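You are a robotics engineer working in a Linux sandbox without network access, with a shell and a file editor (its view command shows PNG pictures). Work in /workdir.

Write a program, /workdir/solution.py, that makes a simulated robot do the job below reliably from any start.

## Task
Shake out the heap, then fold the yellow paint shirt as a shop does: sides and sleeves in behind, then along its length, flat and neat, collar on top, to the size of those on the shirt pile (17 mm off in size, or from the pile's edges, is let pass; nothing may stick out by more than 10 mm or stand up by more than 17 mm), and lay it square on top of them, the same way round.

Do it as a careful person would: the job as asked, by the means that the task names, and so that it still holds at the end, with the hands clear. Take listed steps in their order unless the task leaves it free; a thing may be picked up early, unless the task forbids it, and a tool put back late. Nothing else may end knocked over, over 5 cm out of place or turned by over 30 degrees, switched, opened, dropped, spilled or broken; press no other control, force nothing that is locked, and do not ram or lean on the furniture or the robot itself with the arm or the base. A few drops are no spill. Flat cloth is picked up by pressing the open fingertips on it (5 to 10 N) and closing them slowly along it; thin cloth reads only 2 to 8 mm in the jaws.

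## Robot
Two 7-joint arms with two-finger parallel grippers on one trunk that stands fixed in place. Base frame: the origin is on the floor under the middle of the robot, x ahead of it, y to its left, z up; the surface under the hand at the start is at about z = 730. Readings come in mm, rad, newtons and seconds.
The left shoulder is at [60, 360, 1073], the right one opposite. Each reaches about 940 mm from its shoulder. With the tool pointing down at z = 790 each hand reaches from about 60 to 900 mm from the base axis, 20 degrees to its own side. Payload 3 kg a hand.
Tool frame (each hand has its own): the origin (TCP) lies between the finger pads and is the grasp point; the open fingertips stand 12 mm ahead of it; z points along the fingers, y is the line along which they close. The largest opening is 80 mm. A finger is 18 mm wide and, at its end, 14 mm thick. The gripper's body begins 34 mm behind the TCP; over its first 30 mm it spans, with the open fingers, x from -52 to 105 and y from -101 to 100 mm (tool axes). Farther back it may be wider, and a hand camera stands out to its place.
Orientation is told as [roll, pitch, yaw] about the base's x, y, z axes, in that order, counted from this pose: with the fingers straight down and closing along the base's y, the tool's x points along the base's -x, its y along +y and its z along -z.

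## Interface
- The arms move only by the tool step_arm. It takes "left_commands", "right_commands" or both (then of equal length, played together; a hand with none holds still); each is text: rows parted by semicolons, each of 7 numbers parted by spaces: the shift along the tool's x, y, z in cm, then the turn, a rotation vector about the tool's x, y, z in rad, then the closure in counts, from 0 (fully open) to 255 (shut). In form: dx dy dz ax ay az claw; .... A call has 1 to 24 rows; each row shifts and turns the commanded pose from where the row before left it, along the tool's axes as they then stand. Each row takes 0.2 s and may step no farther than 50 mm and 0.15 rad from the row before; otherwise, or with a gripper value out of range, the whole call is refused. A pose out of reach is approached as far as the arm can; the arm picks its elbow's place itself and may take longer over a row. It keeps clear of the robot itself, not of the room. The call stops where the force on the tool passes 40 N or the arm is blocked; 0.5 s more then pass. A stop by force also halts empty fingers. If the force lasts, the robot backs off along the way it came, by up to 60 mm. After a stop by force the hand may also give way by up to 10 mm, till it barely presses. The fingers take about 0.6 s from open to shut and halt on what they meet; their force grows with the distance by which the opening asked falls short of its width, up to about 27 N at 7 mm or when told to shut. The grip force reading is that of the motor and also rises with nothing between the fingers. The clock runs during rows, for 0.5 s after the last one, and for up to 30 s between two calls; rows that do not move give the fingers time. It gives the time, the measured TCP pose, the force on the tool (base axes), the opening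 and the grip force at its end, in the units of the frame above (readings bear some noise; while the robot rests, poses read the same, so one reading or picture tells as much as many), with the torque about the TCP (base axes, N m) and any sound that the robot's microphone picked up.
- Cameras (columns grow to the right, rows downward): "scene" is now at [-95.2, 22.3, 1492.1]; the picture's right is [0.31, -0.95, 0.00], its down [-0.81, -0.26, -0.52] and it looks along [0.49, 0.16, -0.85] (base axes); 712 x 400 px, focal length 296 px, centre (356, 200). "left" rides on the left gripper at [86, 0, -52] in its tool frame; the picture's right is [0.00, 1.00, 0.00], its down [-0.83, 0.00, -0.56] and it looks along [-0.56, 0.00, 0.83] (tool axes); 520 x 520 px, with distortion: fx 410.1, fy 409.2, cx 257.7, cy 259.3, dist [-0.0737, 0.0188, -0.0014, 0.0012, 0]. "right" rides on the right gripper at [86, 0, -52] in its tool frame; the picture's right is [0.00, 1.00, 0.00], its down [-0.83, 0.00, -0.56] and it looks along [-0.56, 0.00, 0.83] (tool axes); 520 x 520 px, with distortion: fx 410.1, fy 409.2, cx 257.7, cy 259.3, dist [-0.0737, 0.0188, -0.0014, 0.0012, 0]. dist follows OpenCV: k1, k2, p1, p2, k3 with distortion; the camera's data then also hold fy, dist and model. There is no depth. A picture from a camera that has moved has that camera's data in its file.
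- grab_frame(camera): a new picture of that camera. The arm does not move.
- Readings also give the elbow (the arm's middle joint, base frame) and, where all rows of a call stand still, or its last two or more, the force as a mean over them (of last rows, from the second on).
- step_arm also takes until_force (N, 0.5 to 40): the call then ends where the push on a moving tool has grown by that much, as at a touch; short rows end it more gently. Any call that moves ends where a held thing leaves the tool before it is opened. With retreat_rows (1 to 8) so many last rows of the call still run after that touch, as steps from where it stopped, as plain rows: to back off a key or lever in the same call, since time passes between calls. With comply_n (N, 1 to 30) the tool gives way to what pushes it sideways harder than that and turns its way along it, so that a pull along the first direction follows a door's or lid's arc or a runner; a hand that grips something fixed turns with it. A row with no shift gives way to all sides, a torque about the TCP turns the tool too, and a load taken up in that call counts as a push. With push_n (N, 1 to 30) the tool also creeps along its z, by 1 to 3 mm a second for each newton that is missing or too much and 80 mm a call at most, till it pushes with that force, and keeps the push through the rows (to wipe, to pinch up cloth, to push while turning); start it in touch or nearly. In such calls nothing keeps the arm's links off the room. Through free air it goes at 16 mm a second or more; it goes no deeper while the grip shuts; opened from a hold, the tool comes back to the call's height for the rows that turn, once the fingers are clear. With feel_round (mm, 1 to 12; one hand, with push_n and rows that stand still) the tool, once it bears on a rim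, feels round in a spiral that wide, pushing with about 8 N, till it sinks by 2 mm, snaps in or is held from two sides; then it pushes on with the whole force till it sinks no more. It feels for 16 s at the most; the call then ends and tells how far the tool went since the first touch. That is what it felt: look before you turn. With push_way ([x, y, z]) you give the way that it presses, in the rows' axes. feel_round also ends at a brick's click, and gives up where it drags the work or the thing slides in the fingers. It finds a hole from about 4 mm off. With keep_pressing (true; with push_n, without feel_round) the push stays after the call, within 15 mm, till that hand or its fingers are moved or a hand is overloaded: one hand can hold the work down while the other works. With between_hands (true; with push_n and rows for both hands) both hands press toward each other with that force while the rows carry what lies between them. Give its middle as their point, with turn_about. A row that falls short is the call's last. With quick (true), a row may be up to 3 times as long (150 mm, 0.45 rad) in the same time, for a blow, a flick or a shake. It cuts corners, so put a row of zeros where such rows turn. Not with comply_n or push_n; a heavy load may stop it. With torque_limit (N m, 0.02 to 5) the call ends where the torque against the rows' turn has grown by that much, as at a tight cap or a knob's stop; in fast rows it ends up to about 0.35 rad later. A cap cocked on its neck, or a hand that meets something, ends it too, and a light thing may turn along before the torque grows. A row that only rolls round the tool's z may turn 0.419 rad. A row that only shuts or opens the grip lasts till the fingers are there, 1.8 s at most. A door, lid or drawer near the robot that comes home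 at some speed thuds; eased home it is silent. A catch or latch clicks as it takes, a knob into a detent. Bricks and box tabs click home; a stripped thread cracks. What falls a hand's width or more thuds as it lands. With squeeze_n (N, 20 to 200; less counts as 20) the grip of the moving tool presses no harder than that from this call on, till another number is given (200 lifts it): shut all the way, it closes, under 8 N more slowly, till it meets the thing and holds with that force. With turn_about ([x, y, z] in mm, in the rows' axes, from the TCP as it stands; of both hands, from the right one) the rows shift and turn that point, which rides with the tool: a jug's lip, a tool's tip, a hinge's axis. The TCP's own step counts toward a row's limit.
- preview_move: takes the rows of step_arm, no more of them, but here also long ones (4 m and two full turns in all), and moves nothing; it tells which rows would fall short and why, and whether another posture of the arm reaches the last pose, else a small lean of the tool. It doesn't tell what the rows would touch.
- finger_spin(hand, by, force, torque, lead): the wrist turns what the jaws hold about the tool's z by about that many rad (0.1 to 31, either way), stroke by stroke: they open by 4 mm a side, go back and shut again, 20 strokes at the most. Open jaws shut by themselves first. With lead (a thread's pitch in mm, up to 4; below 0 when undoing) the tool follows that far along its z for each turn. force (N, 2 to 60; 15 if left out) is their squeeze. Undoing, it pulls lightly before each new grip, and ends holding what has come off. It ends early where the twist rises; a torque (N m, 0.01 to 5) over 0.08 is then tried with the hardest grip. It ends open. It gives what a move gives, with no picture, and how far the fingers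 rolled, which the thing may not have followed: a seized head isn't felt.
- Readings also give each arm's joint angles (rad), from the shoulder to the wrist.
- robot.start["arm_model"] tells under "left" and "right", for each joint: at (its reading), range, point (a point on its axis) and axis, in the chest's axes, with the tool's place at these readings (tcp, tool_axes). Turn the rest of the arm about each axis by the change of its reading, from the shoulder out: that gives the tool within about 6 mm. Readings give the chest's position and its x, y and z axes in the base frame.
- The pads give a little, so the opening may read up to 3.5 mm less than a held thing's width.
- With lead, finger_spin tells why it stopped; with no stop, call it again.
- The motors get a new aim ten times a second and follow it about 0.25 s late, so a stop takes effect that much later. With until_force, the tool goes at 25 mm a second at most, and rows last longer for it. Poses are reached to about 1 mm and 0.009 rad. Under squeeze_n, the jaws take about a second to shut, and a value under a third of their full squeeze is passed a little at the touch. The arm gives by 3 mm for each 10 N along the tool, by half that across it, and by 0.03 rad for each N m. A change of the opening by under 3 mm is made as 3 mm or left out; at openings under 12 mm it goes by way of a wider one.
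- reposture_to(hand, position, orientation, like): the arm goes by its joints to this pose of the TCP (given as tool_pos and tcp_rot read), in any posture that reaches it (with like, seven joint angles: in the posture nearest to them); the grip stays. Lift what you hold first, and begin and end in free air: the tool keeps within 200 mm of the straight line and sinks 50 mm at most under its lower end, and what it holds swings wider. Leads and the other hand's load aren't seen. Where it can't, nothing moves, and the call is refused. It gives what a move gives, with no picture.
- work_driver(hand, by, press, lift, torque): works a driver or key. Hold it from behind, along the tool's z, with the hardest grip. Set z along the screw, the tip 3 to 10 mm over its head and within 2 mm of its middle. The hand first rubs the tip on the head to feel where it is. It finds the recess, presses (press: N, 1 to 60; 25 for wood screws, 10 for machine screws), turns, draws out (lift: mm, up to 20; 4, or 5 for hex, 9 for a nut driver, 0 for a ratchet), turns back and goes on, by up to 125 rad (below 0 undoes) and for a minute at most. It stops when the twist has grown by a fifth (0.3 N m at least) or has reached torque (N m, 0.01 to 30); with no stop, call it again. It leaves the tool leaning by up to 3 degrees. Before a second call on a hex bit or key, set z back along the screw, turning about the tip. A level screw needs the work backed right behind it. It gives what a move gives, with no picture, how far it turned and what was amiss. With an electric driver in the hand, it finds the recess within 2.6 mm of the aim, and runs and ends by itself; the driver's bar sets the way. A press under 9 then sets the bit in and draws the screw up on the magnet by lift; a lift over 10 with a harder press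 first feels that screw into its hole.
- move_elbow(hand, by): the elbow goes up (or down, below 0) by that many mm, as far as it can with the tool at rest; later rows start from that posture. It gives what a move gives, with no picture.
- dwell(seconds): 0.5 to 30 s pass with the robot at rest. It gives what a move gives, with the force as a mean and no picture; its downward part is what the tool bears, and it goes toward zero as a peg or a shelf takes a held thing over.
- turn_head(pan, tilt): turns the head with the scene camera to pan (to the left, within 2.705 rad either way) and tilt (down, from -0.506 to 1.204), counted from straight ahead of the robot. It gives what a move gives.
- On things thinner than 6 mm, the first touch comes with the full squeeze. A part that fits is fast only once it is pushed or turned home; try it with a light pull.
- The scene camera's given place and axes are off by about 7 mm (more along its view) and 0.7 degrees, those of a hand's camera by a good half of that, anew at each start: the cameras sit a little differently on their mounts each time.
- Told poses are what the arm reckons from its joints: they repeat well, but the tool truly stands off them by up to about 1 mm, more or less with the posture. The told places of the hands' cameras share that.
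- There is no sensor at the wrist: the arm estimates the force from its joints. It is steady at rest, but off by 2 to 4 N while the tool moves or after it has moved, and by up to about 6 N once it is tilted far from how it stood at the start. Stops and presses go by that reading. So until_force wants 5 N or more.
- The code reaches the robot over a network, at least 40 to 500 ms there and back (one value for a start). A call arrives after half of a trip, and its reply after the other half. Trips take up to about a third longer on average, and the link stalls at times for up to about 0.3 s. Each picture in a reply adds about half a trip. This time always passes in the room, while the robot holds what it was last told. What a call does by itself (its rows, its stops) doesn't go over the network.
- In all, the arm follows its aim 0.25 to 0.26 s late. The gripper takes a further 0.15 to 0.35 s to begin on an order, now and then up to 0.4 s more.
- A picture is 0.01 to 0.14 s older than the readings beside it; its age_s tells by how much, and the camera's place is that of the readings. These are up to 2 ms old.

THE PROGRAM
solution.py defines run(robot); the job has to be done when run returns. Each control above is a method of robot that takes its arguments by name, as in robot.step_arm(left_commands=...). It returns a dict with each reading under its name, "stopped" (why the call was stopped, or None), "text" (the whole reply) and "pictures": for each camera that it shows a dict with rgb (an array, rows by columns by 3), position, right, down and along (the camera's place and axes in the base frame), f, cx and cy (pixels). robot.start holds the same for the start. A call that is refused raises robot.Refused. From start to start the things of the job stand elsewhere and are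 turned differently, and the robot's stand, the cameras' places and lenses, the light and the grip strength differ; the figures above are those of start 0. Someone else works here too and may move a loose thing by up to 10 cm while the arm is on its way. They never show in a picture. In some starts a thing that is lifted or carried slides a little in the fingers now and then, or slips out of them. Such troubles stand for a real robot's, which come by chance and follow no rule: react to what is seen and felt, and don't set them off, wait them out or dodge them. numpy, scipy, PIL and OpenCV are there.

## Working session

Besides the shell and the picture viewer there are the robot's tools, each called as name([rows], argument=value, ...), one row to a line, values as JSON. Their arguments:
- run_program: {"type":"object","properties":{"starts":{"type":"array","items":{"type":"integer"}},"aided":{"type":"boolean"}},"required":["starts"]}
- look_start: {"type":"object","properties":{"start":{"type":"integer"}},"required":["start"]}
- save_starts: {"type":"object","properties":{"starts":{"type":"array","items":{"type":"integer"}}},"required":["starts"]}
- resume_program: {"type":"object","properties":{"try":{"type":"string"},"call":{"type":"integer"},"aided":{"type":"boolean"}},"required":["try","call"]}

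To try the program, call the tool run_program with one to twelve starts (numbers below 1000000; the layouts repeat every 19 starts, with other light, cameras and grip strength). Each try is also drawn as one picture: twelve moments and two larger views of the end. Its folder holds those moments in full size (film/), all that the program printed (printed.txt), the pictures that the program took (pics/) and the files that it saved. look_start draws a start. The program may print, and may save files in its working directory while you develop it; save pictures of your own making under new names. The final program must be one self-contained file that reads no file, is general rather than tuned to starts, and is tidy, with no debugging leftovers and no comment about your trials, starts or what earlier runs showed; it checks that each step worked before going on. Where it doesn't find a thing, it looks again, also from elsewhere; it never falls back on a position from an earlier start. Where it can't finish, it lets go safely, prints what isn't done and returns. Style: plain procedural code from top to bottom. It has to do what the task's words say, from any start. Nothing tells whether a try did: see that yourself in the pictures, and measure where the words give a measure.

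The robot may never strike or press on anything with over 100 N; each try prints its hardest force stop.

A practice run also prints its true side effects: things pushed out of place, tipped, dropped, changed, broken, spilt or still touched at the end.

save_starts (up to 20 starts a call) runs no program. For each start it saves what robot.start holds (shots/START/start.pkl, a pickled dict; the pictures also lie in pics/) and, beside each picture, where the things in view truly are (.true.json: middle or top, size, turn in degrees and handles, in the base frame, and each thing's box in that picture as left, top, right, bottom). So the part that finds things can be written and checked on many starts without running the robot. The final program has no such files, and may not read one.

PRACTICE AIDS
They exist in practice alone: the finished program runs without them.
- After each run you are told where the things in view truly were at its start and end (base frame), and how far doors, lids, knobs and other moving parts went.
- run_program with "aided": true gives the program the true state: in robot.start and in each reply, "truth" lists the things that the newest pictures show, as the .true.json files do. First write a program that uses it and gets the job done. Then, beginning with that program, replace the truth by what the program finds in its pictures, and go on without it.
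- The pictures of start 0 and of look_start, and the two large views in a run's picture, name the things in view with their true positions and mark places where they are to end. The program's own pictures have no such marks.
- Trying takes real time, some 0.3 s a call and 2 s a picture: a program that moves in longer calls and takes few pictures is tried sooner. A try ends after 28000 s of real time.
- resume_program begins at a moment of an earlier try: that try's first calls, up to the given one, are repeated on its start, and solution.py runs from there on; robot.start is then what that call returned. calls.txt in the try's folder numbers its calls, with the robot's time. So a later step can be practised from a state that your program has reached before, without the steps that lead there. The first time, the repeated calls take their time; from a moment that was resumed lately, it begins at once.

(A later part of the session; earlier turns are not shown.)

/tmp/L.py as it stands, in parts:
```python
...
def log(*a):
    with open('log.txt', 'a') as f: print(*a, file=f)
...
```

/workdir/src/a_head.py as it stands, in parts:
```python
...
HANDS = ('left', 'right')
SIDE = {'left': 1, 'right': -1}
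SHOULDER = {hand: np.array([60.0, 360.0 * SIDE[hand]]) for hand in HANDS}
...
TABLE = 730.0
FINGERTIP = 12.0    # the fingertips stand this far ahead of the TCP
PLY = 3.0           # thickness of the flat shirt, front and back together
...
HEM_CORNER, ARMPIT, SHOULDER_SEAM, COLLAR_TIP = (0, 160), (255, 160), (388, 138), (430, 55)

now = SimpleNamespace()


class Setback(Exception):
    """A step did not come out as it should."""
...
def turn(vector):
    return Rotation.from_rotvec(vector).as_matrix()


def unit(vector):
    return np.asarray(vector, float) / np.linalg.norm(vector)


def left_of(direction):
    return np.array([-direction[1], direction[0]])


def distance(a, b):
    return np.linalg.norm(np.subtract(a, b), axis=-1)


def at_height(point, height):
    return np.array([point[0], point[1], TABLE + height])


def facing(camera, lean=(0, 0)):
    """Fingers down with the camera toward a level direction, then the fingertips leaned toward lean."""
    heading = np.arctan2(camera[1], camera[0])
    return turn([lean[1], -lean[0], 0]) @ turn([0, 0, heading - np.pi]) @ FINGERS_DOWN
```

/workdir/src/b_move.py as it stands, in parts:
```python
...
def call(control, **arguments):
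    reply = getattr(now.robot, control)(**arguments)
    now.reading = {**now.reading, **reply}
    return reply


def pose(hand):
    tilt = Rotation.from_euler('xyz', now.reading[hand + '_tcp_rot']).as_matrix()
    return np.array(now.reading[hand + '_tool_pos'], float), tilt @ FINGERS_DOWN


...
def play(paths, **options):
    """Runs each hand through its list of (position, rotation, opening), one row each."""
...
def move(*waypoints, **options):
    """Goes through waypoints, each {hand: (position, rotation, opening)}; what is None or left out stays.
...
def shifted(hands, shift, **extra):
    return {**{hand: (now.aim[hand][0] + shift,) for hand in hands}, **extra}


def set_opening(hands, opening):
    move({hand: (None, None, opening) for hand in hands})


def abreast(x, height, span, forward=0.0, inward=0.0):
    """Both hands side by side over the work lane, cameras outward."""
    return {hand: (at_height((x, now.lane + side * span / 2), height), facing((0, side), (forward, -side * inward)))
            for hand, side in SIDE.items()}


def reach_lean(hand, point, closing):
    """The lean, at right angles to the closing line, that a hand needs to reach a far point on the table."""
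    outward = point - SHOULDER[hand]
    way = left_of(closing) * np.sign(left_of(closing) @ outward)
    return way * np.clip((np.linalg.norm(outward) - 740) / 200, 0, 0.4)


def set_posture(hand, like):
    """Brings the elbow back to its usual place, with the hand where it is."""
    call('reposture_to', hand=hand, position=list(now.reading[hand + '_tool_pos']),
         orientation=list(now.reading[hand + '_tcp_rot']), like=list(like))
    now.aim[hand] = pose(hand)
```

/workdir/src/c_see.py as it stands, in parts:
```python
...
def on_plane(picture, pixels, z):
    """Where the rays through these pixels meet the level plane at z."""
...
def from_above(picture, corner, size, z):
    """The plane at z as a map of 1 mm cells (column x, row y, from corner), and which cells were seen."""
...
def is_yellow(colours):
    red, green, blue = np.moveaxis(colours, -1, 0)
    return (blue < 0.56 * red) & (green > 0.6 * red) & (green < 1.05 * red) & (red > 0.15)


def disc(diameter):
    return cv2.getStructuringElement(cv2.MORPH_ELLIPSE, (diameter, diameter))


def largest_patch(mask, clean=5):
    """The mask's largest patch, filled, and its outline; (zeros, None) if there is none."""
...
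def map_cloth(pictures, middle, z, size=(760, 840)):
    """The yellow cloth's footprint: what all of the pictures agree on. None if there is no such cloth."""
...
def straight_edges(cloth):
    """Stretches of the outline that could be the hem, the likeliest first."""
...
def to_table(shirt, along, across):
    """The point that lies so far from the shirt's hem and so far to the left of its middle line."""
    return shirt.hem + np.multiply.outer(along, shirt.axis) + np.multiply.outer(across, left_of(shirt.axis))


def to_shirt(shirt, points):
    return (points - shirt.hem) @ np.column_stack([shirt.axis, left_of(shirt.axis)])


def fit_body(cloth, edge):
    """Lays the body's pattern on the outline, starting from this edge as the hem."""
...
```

View /tmp/m.png

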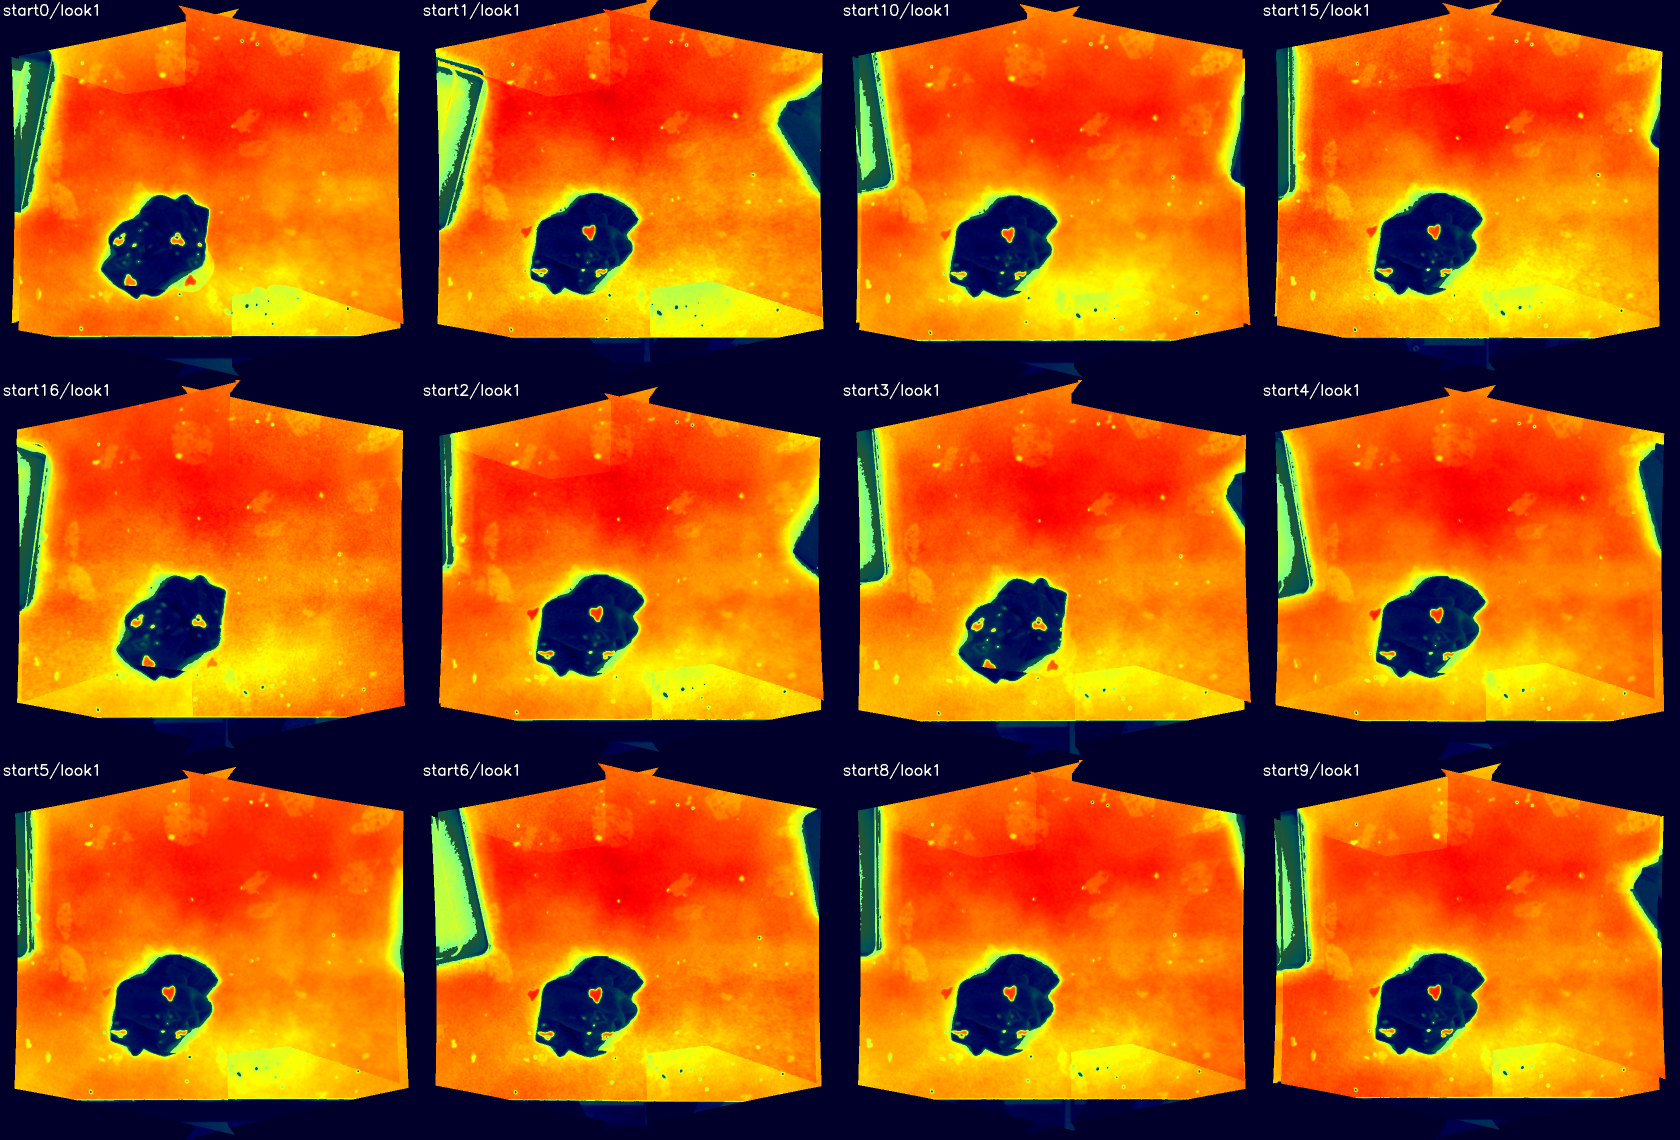

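```bash
cd /workdir/src && cat > d_look.py <<'E'
# ---------------------------------------------------------------- looking

def remounted(picture, offset):
    """The picture with its camera shifted and turned on its mount (turns in 1/500 rad)."""
    axes = np.column_stack([picture['right'], picture['down'], picture['along']])
    right, down, along = (axes @ turn(offset[3:] / 500)).T
    return {**picture, 'position': picture['position'] + axes @ offset[:3], 'right': right, 'down': down, 'along': along}


def picture_from(camera, reply=None):
    picture = (reply or call('grab_frame', camera=camera))['pictures'][camera]
    if camera in HANDS:
        picture = {**picture, 'tool': pose(camera), 'opening': now.reading[camera + '_width']}
    return remounted(picture, now.mount.get(camera, np.zeros(6)))


def paint_spots(picture):
    """Pixels of the small dark spots on the bare table."""
    rgb = picture['rgb']
    ground = cv2.medianBlur(rgb, 31).astype(np.float32) + 4
    dark = (1 - (cv2.GaussianBlur(rgb.astype(np.float32), (0, 0), 1.0) + 4) / ground).max(2)
    grey = ground.mean(2)
    bare = (grey > 0.55 * np.percentile(grey, 70)) & (np.ptp(ground, axis=2) < 0.3 * grey)
    bare = cv2.erode(bare.astype(np.uint8), np.ones((25, 25), np.uint8), borderValue=0)
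    count, labels, boxes, middles = cv2.connectedComponentsWithStats((dark > 0.13).astype(np.uint8))
    spots = []
    for label in range(1, count):
        x, y, wide, high, area = boxes[label]
        if 4 <= area <= 300 and max(wide, high) < 2.5 * min(wide, high) and bare[int(middles[label, 1]), int(middles[label, 0])]:
            weight = np.where(labels[y:y + high, x:x + wide] == label, dark[y:y + high, x:x + wide] - 0.1, 0)
            spots.append([x + np.average(np.arange(wide), weights=weight.sum(0)),
                          y + np.average(np.arange(high), weights=weight.sum(1))])
    return np.array(spots)


def calibrate():
    """Finds how the hand cameras sit on their mounts, from the table's spots seen in several poses."""
    shots = [(hand, picture_from(hand, now.robot.start)) for hand in HANDS]
    for height, span, heading, lean in ((320, 420, 2.97, 0.0), (190, 400, 1.57, 0.1), (270, 330, 0.57, 0.2)):
        cameras = {hand: np.array([np.cos(heading), side * np.sin(heading)]) for hand, side in SIDE.items()}
        move({hand: (at_height((620, side * span / 2 - 50), height), facing(cameras[hand], lean * cameras[hand]))
              for hand, side in SIDE.items()})
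        shots += [(hand, picture_from(hand)) for hand in HANDS]
    shots = [(HANDS.index(hand), picture, paint_spots(picture)) for hand, picture in shots]
    shots = [shot for shot in shots if len(shot[2])]

    def spots_on_table(x):
        return [on_plane(remounted(picture, x[6 * k:6 * k + 6]), spots, TABLE + x[12]) for k, picture, spots in shots]

    def misses(x):
        spots = spots_on_table(x)
        return np.concatenate([(spots[i][a] - spots[j][b]).ravel() for i, j, a, b in pairs] + [x[:12] / 4, x[12:]])

    offsets = np.zeros(13)
    for gate in (18, 8, 3):
        found, pairs = spots_on_table(offsets), []
        for i in range(len(found)):
            for j in range(i):
                gaps = distance(found[i][:, None], found[j])
                a, b = np.arange(len(gaps)), gaps.argmin(1)
                same = (gaps[a, b] < gate) & (gaps.argmin(0)[b] == a)
                pairs.append((i, j, a[same], b[same]))
        offsets = least_squares(misses, offsets, loss='soft_l1', f_scale=gate / 6).x
    now.mount = {'left': offsets[:6], 'right': offsets[6:12]}


def hands_up(x=560.0, y=0.0):
    """Raises both hands over the work lane, with the elbows drawn in."""
    move({hand: (place + [0, y, 0], rotation, 0) for hand, (place, rotation) in abreast(x, 420, 400, inward=-0.25).items()})
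    for hand in HANDS:
        if abs(now.reading[hand + '_joint angles'][0] - LOOK_POSTURE[hand][0]) > 0.3:
            set_posture(hand, LOOK_POSTURE[hand])


def look():
    """The shirt's footprint, seen from above with both hand cameras."""
    others = [(430, 0), (620, 0), (480, -170), (480, 60), (620, -170)]
    x, y = 560, 0
    for _ in range(7):
        hands_up(x, y)
        cloth = map_cloth([picture_from(hand) for hand in HANDS], (x, now.lane + y), TABLE + PLY)
        if cloth and cloth.whole:
            return cloth
        if cloth and distance(cloth.middle, (x, now.lane + y)) > 40:
            x, y = np.clip(cloth.middle - [0, now.lane], (400, -200), (620, 60))
        elif others:
            x, y = others.pop(0)
    raise Setback('the yellow shirt is not in sight')


def survey(cloth):
    """Finds the table's front edge, and a work lane midway between the things on either side."""
    shade = np.max([np.where(shown, colours.min(2), 0) for colours, shown in cloth.maps], axis=0)
    dark = cloth.seen & (shade < 0.6) & (cv2.dilate(cloth.patch, disc(61)) == 0)
    off_table = np.flatnonzero(dark.sum(0) > 0.6 * cloth.seen.sum(0) + 10)
    off_table = off_table[off_table + cloth.corner[0] < cloth.middle[0]]
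    edge = off_table.max() if len(off_table) else 0
    now.front = cloth.corner[0] + edge
    things = cv2.morphologyEx(dark[:, edge + 25:].astype(np.uint8), cv2.MORPH_OPEN, disc(11))
    ys = np.flatnonzero(things.sum(1) > 15) + cloth.corner[1]
    left, right = ys[ys > 100].min(initial=340), ys[ys < -200].max(initial=-420)
    now.lane = float(np.clip((left + right) / 2, -60, 10))


def spot_pile():
    """Roughly where the pile is: a shirt-sized coloured patch, not yellow, amid bare table."""
    corner, size = np.array([200, -900]), (1000, 1500)
    for pan, tilt in ((-0.3, 0.85), (-0.7, 0.8), (0.1, 0.75), (-0.3, 1.05)):
        call('turn_head', pan=pan, tilt=tilt)
        colours, seen = from_above(picture_from('scene'), corner, size, TABLE + 35)
        vivid = seen & (np.ptp(colours, axis=2) > 0.35 * colours.max(2)) & (colours.max(2) > 0.15) & ~is_yellow(colours)
        vivid = cv2.morphologyEx(vivid.astype(np.uint8), cv2.MORPH_OPEN, disc(15))
        count, labels, boxes, middles = cv2.connectedComponentsWithStats(vivid)
        for label in sorted(range(1, count), key=lambda label: -boxes[label, 4]):
            if 20000 < boxes[label, 4] < 90000:
                patch = (labels == label).astype(np.uint8)
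                rim = cv2.dilate(patch, np.ones((101, 101))) > cv2.dilate(patch, np.ones((61, 61)))
                if np.mean(colours[rim].min(1) > 0.55) > 0.7:
                    return middles[label] + corner
    raise Setback('the shirt pile is not in sight')


def pile_pictures(middle):
    """Two pictures of this place from above, with the right hand's camera."""
    forward = np.clip((distance(middle, SHOULDER['right']) - 560) / 500, 0, 0.45)
    pictures = []
    for outward in (0.35, 0.8):
        rotation = facing((0, -1), (forward, -outward))
        camera = at_height(middle, 40) - 400 * rotation @ CAMERA_LOOKS
        move({'right': (camera - rotation @ CAMERA_AT, rotation, 0)})
        pictures.append(picture_from('right'))
    return pictures


def top_height(pictures, middle):
    """The height over the table at which the two pictures of this place agree best."""
    def agreement(height):
        details = []
        for picture in pictures:
            shade = np.log(from_above(picture, middle - 70, (140, 140), TABLE + height)[0] + 0.05)
            details.append(unit((shade - cv2.GaussianBlur(shade, (0, 0), 6)).ravel()))
        return details[0] @ details[1]

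    rough = max(np.arange(10, 110, 5), key=agreement)
    return float(max(np.arange(rough - 4, rough + 5), key=agreement))


def box_round(outline, way):
    """The least rectangle round an outline; its axis is the side that points most nearly this way."""
    middle, sizes, degrees = cv2.minAreaRect(outline.astype(np.float32))
    side = np.array([np.cos(np.radians(degrees)), np.sin(np.radians(degrees))])
    choices = [(side, *sizes), (-side, *sizes), (left_of(side), *sizes[::-1]), (-left_of(side), *sizes[::-1])]
    axis, length, width = max(choices, key=lambda choice: choice[0] @ way if way is not None else choice[1])
    return SimpleNamespace(middle=np.array(middle), axis=axis, length=length, width=width)


def read_pile(pictures, rough):
    """The top shirt's rectangle, with its axis toward the collar, and its height."""
    height = top_height(pictures, rough)
    corner = np.round(rough) - 220
    top = True
    for picture in pictures:
        colours, seen = from_above(picture, corner, (440, 440), TABLE + height - 6)
        tint = colours / (colours.sum(2, keepdims=True) + 0.02)
        own = np.median(tint[170:270, 170:270], axis=(0, 1))
        top = top & (distance(tint, own) < 0.5 * distance(own, 1 / 3)) & seen
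    patch, outline = largest_patch(top, 7)
    if outline is None or not 20000 < patch.sum() < 80000:
        return None
    pile = box_round(outline + corner, None)
    hull = cv2.fillConvexPoly(np.zeros_like(patch), cv2.convexHull(outline.astype(np.int32)), 1)
    along = (np.argwhere(hull)[:, ::-1] + corner - pile.middle) @ pile.axis
    # The shoulders slope, so the collar end fills its corners less.
    if np.sum(along > pile.length / 2 - 15) > np.sum(along < 15 - pile.length / 2):
        pile.axis = -pile.axis
    pile.height = height
    return pile if hull.sum() > 0.88 * pile.length * pile.width else None


def measure_pile():
    for _ in range(3):
        rough = spot_pile()
        pile = read_pile(pile_pictures(rough), rough)
        if pile:
            return pile
        hands_up()
    raise Setback('the shirt pile could not be measured')


E
cat > e_job.py <<'E'
# ---------------------------------------------------------------- handling cloth

def check_hold(hands):
    if any(now.reading[hand + '_width'] < 1.0 for hand in hands):
        raise Setback('the fingers hold no cloth')


def check_unmoved(cloth, hand, point):
    """Compares the cloth round this point, seen from the hand above it, with the last look."""
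    corner = np.round(point) - 50
    colours, seen = from_above(picture_from(hand), corner, (100, 100), TABLE + PLY)
    before = cv2.getRectSubPix(cloth.patch * 255, (100, 100), tuple(corner - cloth.corner + 49.5)) > 127
    if seen.sum() > 2000 and np.mean((is_yellow(colours) != before)[seen]) > 0.25:
        raise Setback('the shirt has been moved')


def pinch(cloth, grips, opening, unsure=0.0, via=()):
    """Presses the open fingertips on the cloth and closes them; grips is {hand: (point, rotation, thickness)}."""
    def level(hand, height):
        point, rotation, _ = grips[hand]
        tips = FINGERTIP * -rotation[2, 2] + 9 * abs(rotation[2, 0])
        return at_height(point, tips + height), rotation, opening

    move(*via, {hand: level(hand, 130) for hand in grips})
    for hand in grips:
        check_unmoved(cloth, hand, grips[hand][0])
    unloaded = {hand: now.reading[hand + '_force'][2] for hand in grips}
    firm = {hand: grips[hand][2] - PRESS * GIVE for hand in grips}
    heights = {hand: firm[hand] + unsure for hand in grips}
    move({hand: level(hand, heights[hand] + 22) for hand in grips},
         {'step': 12, **{hand: level(hand, heights[hand]) for hand in grips}})
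    for _ in range(4):
        wanted = dict(heights)
        for hand in grips:
            push = now.reading[hand + '_force'][2] - unloaded[hand]
            if push > PRESS + 5:
                wanted[hand] += (push - PRESS) * GIVE
            elif push < PRESS - 4:
                wanted[hand] = max(heights[hand] - (7 if heights[hand] > firm[hand] + 5 else 1.5), -2.5)
        if wanted == heights:
            break
        heights = wanted
        move({hand: level(hand, heights[hand]) for hand in grips})
    set_opening(grips, 0)
    check_hold(grips)


def let_go(hands, way, sweep, opening=34):
    """Opens the fingers, strokes the pinched end flat along this way and lifts off."""
    check_hold(hands)
    set_opening(hands, opening)
    ahead = np.array([*(way * sweep), 0])
    move(shifted(hands, ahead, step=15), shifted(hands, ahead + [0, 0, 110]))


def turn_over(ends, height):
    """Carries what the hands hold over an arc to {hand: (point, rotation)}, ending with the tips at height[hand]."""
    starts = {hand: now.aim[hand] for hand in ends}
    longest = max(distance(starts[hand][0][:2], ends[hand][0]) for hand in ends)
    paths = {hand: [] for hand in ends}
    for angle in np.linspace(0, np.pi, max(8, int(longest / 24)) + 1)[1:]:
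        part = (1 - np.cos(angle)) / 2
        for hand, (point, rotation) in ends.items():
            start, goal = starts[hand][0], at_height(point, FINGERTIP + height[hand])
            rise = ARCH * distance(start[:2], point) / 2 * np.sin(angle)
            swing = Rotation.from_matrix(rotation @ starts[hand][1].T).as_rotvec()
            paths[hand].append((start + (goal - start) * part + [0, 0, rise], turn(swing * part) @ starts[hand][1], 0))
    play(paths)


# ---------------------------------------------------------------- shaking out

def share_out(points):
    """Gives each hand one of two points: the one on its side, or the far one to the arm that is nearer."""
    a, b = points
    far_side = np.clip((a[1] + b[1]) / 400, -0.5, 0.5)
    return dict(zip(HANDS, (a, b) if (a - b) @ [far_side, 1] > 0 else (b, a)))


def tip_grips(cloth):
    """Grips on the two tips of the cloth that lie farthest apart."""
    outline = cloth.outline[::2]
    gaps = distance(outline[:, None], outline)
    tips = share_out(outline[list(np.unravel_index(gaps.argmax(), gaps.shape))])
    cells = np.argwhere(cloth.patch)[::5, ::-1] + cloth.corner
    grips = {}
    for hand, side in SIDE.items():
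        outward = unit(tips[hand] - cells[distance(cells, tips[hand]) < 45].mean(0))
        camera = unit(outward + side * unit(tips['left'] - tips['right']))
        point = tips[hand] - 34 * outward
        grips[hand] = point, facing(camera, reach_lean(hand, point, left_of(camera))), PLY
    return grips


def edge_grips(cloth, ends, inward, bite):
    """Grips across an edge of the cloth, near its two ends."""
    ends = share_out(ends)
    grips = {}
    for hand, side in SIDE.items():
        camera = side * unit(ends['left'] - ends['right'])
        point = ends[hand] - 18 * camera
        near = cloth.outline[(np.abs((cloth.outline - point) @ camera) < 5) & (distance(cloth.outline, point) < 50)]
        if len(near):
            point = point + inward * np.min((near - point) @ inward)
        point = point + inward * (bite - WIDE / 2)
        grips[hand] = point, facing(camera, reach_lean(hand, point, left_of(camera))), PLY
    return grips


def shake_and_lay(known_span):
    """Lifts what both hands hold, draws it taut, shakes it and lays it out away from the robot."""
    span = distance(now.aim['left'][0], now.aim['right'][0])
    move(shifted(HANDS, [0, 0, 80]), abreast(400, 470, span - 10))
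    check_hold(HANDS)
    if known_span:
        move(abreast(400, 470, max(span - 10, known_span - 30)))
    move({'step': 10, **abreast(400, 470, 520)}, until_force=6)
    check_hold(HANDS)
    span = distance(pose('left')[0], pose('right')[0]) - SLACK
    move(abreast(400, 470, span))
    play({hand: [(now.aim[hand][0] + stroke, now.aim[hand][1], 0) for stroke in SHAKE] for hand in HANDS}, quick=True)
    end = max(745, now.front + 410)
    move(abreast(end - 470, 440, span), {'step': 35, **abreast(end - 45, 45, span, 0.3)},
         {'step': 22, **abreast(end, 22, span, 0.2)})
    let_go(HANDS, np.array([1.0, 0]), 35, WIDE)


def spread_out():
    """Shakes and lays the shirt until it lies flat on its front; gives the last look and the shirt's place."""
    for _ in range(ROUNDS):
        cloth = look()
        edges = straight_edges(cloth)
        hem = edges[0] if edges and edges[0].score > -1.0 else None
        shirt = fit_body(cloth, hem) if hem else None
        flat = shirt and shirt.miss < FLAT[0] and shirt.worst < FLAT[1] and abs(shirt.axis[0]) > 0.95
        face_up = cloth.blots > 300
        if flat and not face_up:
            return cloth, shirt
        if shirt and shirt.miss < 10 and shirt.axis[0] * (-1 if face_up else 1) > 0.7:
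            ends = to_table(shirt, np.full(2, SHOULDER_SEAM[0]), np.array([1, -1]) * (SHOULDER_SEAM[1] + 15))
            pinch(cloth, edge_grips(cloth, ends, -shirt.axis, BITE), WIDE)
        elif hem:
            pinch(cloth, edge_grips(cloth, hem.ends, hem.inward, BITE), WIDE, unsure=0 if hem.stitch > 0.05 else 6)
        else:
            pinch(cloth, tip_grips(cloth), 50, unsure=6)
        shake_and_lay(0)
    raise Setback('the shirt does not lie flat')


# ---------------------------------------------------------------- folding

def reach_across(cloth, shirt, along, side):
    """How far the cloth reaches to this side of the shirt's middle line, so far from the hem."""
    points = to_shirt(shirt, cloth.outline)
    near = side * points[np.abs(points[:, 0] - along) < 9, 1]
    if not np.any(near > 0):
        raise Setback('the shirt has shifted')
    return np.median(near[near > near.max() - 15])


def fold_side(cloth, shirt, side, creases, below):
    """Folds one side and its sleeve over the back; creases tells the fold's distance from the middle line at STATIONS."""
    outward = side * left_of(shirt.axis)
    near_side, far_side = HANDS if outward[1] < 0 else HANDS[::-1]
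    hands = (near_side, far_side) if shirt.axis[0] > 0 else (far_side, near_side)
    grips, ends, heights, apart = {}, {}, {}, {}
    for hand, along, crease, sleeve in zip(hands, STATIONS, creases, (0, 1)):
        camera = shirt.axis * (1 if sleeve else -1)
        held = reach_across(cloth, shirt, along, side) - SIDE_BITE
        start = to_table(shirt, along, side * (held + SIDE_OPENING / 2))
        end = to_table(shirt, along, side * (2 * crease - held + SIDE_OPENING / 2 + SIDE_LOSS))
        rotation = facing(camera, max((reach_lean(hand, point, outward) for point in (start, end)), key=np.linalg.norm))
        grips[hand], ends[hand] = (start, rotation, PLY * (1 + 0.5 * sleeve)), (end, rotation)
        heights[hand] = 2 * PLY + CLEAR + sleeve * (PLY + below)
        apart[hand] = at_height((start[0], now.lane + 100 * SIDE[hand]), 200), rotation
    pinch(cloth, grips, SIDE_OPENING, via=[apart])
    turn_over(ends, heights)
    let_go(hands, -outward, SIDE_SWEEP)
    move(apart)


def fold_sides(cloth, shirt, width):
    """Folds both sides in; gives the last look and the strip's rectangle."""
    fold_side(cloth, shirt, 1, [width / 2] * 2, 0)
    cloth = look()
    folded = [reach_across(cloth, shirt, along, 1) for along in STATIONS]
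    body = [folded[0] + reach_across(cloth, shirt, STATIONS[0], -1)]
    if abs(body[0] - HEM_CORNER[1] - width / 2) > SIDE_MISS or abs(folded[0] - folded[1]) > 2 * SIDE_MISS:
        raise Setback('the first side did not fold in straight')
    fold_side(cloth, shirt, -1, [width - reach for reach in folded], 2 * PLY)
    cloth = look()
    strip = box_round(cloth.outline, shirt.axis)
    if abs(strip.width - width) > SIDE_MISS:
        raise Setback('the sides did not fold in to the width of the pile')
    return cloth, strip


def fold_length(cloth, strip, length):
    """Folds the hem up over the back; gives the last look and the packet's rectangle."""
    collar = strip.middle + strip.axis * strip.length / 2
    across = left_of(strip.axis) * np.sign(left_of(strip.axis)[1])
    grips, ends = {}, {}
    for hand, side in SIDE.items():
        line = collar + side * 68 * across
        near = cloth.outline[np.abs((cloth.outline - line) @ across) < 8]
        held = np.max((line - near) @ strip.axis) - HEM_BITE
        rotation = facing(side * across, -side * HEM_LEAN * across)
        grips[hand] = line - (held + HEM_OPENING / 2) * strip.axis, rotation, 2 * PLY
        ends[hand] = line - (2 * length - held + HEM_OPENING / 2 + HEM_LOSS) * strip.axis, rotation
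    wide = {hand: (at_height(grips[hand][0] + side * 50 * across, 200), grips[hand][1]) for hand, side in SIDE.items()}
    pinch(cloth, grips, HEM_OPENING, via=[wide])
    turn_over(ends, dict.fromkeys(HANDS, 7 * PLY + CLEAR))
    let_go(HANDS, strip.axis, HEM_SWEEP)
    cloth = look()
    return cloth, box_round(cloth.outline, strip.axis)


# ---------------------------------------------------------------- stacking

def lay_on(pile, packet, camera_side):
    """Lays the hanging packet on the pile, collar end first."""
    camera = camera_side * left_of(pile.axis)
    hang = packet.length - END_BITE
    end = pile.middle - pile.axis * (packet.length / 2 - END_BITE + END_LOSS)
    start = end + pile.axis * (1.1 * hang + OVER)
    lean = np.clip((distance(start, SHOULDER['right']) - 600) / 320, END_LEAN, 0.95)
    top = pile.height + FINGERTIP
    leaning = facing(camera, lean * pile.axis)
    before = start - pile.axis * max(0, distance(start, SHOULDER['right']) - 650)
    move({'step': 35, 'right': (at_height(before, top + hang + 50), leaning)},
         {'step': 25, 'right': (at_height(start, top + hang + 35),)})
    check_hold(['right'])
    move({'step': 20, 'right': (at_height(start, top + hang + 10),)},
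         {'step': 20, 'right': (at_height(end + 25 * pile.axis, top + 25), facing(camera, END_LEAN * pile.axis))},
         {'step': 12, 'right': (at_height(end, top + END_CLEAR),)})
    let_go(['right'], -pile.axis, END_SWEEP, 40)


def stack(cloth, packet, pile):
    """Takes the packet by its fold, so that it hangs, and lays it front up on the pile."""
    across = left_of(packet.axis)
    camera_side = 1 if across[1] < 0 else -1
    point = packet.middle - packet.axis * (packet.length / 2 - END_BITE + END_OPENING / 2)
    move({'left': (at_height((450, 250), 350), facing((0, 1)))})
    pinch(cloth, {'right': (point, facing(camera_side * across), 2 * PLY)}, END_OPENING, unsure=3)
    hang = packet.length - END_BITE
    move({'step': 20, 'right': (at_height(point + 0.25 * hang * packet.axis, 0.6 * hang),)},
         {'step': 25, 'right': (at_height(point + 0.8 * hang * packet.axis, hang + pile.height + 60),)})
    check_hold(['right'])
    if packet.axis @ pile.axis > 0:
        move({'right': (at_height(0.5 * (point + pile.middle), hang + pile.height + 60), facing((-1, 0)))})
    lay_on(pile, packet, -camera_side)


def run(robot):
    now.robot, now.reading, now.mount, now.lane = robot, robot.start, {}, -40.0
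    now.aim = {hand: pose(hand) for hand in HANDS}
    now.opening = dict.fromkeys(HANDS, 80)
    calibrate()
    survey(look())
    pile = measure_pile()
    cloth, shirt = spread_out()
    cloth, strip = fold_sides(cloth, shirt, pile.width - 4)
    cloth, packet = fold_length(cloth, strip, pile.length - 2)
    stack(cloth, packet, pile)
    pile_pictures(pile.middle)
E
python - <<'E'
s=open('/workdir/src/a_head.py').read()
s=s.replace("""now = SimpleNamespace()
""","""CAMERA_AT, CAMERA_LOOKS = np.array([86.0, 0, -52]), np.array([-0.56, 0, 0.83])
LOOK_POSTURE = {'left': (0.08, 0.0, 0.42, 1.82, -0.2, 1.4, -1.0), 'right': (0.12, -0.1, 0.2, 2.0, -0.2, 1.3, -1.2)}
PRESS, GIVE = 8.0, 0.3
WIDE, BITE, SLACK = 40, 34, 12
SHAKE = np.array([(0, 0, 90), (0, 0, 0), (0, 0, 90), (0, 0, 0)])
ROUNDS, FLAT = 5, (5, 14)
ARCH, CLEAR = 0.85, 3
STATIONS = 24, 325
SIDE_OPENING, SIDE_BITE, SIDE_LOSS, SIDE_SWEEP, SIDE_MISS = 36, 25, 10, 38, 14
HEM_OPENING, HEM_BITE, HEM_LOSS, HEM_SWEEP, HEM_LEAN = 40, 28, 14, 40, 0.25
END_OPENING, END_BITE, END_LOSS, END_SWEEP, END_LEAN, END_CLEAR, OVER = 46, 30, 0, 40, 0.3, 12, 5

now = SimpleNamespace()
""")
open('/workdir/src/a_head.py','w').write(s)
E
grep -h -A2 "\] down " /workdir/runs/005_start{6,15,0}/log.txt | cut -c1-110 | head -30
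```

```text
[14] down t=19.5 real=69 
     left [396.0, 79.0, 747.6] [0.011, -0.007, -1.175] F [-2.4, 0.9, 10.8] w 49.9 g 0.1 q [0.405, 0.468, 0.188
     right [489.7, -43.8, 747.1] [0.007, -0.003, 1.562] F [-0.5, 1.2, 6.9] w 49.9 g 0.2 q [0.353, 0.607, 0.234
--
[30] down t=54.2 real=941 
     left [530.0, 117.6, 744.7] [-0.005, 0.003, -1.551] F [-1.2, 1.8, 5.9] w 40.1 g 0.1 q [0.019, 0.642, 0.384
     right [535.8, -164.7, 743.4] [0.0, 0.0, 1.583] F [-0.8, 1.4, 4.8] w 39.8 g 0.1 q [1.429, 0.963, -0.939, 2
--
[46] down t=81.1 real=1173 
     left [482.3, 95.5, 744.9] [0.002, -0.002, -2.03] F [-1.3, 1.0, 8.0] w 40.1 g 0.2 q [-0.038, 0.632, 0.487,
     right [495.5, -208.9, 745.2] [0.002, 0.0, 2.1] F [-1.4, 1.5, 8.1] w 39.6 g 0.1 q [1.625, 1.124, -1.107, 2
--
[14] down t=20.9 real=71 
     left [497.3, 79.9, 748.2] [0.012, -0.005, -1.156] F [-0.9, 1.4, 11.0] w 50.0 g 0.0 q [0.326, 0.576, 0.194
     right [590.1, -44.1, 747.6] [0.004, -0.005, 1.63] F [-1.1, -1.2, 8.3] w 50.0 g 1.2 q [0.304, 0.756, 0.225
--
[30] down t=58.3 real=778 
     left [603.1, 78.3, 745.6] [0.002, 0.0, -1.602] F [0.7, 1.3, 4.7] w 40.0 g 0.0 q [-0.195, 0.92, 0.682, 1.8
     right [596.0, -163.5, 744.9] [0.002, -0.004, 1.543] F [-1.4, -1.9, 2.3] w 40.0 g 0.1 q [0.14, 0.668, 0.18
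--
[46] down t=92.6 real=1083 
     left [585.0, 101.9, 745.4] [-0.004, 0.0, -2.147] F [-1.0, 1.8, 7.2] w 40.0 g 0.4 q [-2.061, -0.82, 2.548,
     right [562.9, -186.2, 745.2] [-0.002, 0.002, 1.981] F [-1.1, 0.0, 5.8] w 40.0 g 0.0 q [0.127, 0.6, 0.168,
--
[14] down t=19.5 real=76 
     left [337.5, 129.7, 746.6] [0.017, -0.007, -1.522] F [-1.5, 0.0, 9.8] w 49.6 g 0.1 q [0.552, 0.384, -0.01
     right [430.9, 6.6, 747.2] [0.003, 0.0, 1.993] F [0.4, -0.4, 13.2] w 49.3 g 0.0 q [0.457, 0.593, 0.264, 2.
--
[30] down t=52.7 real=746 
     left [564.9, 69.9, 744.4] [0.005, 0.002, -1.541] F [1.2, 0.6, 4.8] w 39.9 g 0.1 q [-0.281, 0.934, 0.784, 
```

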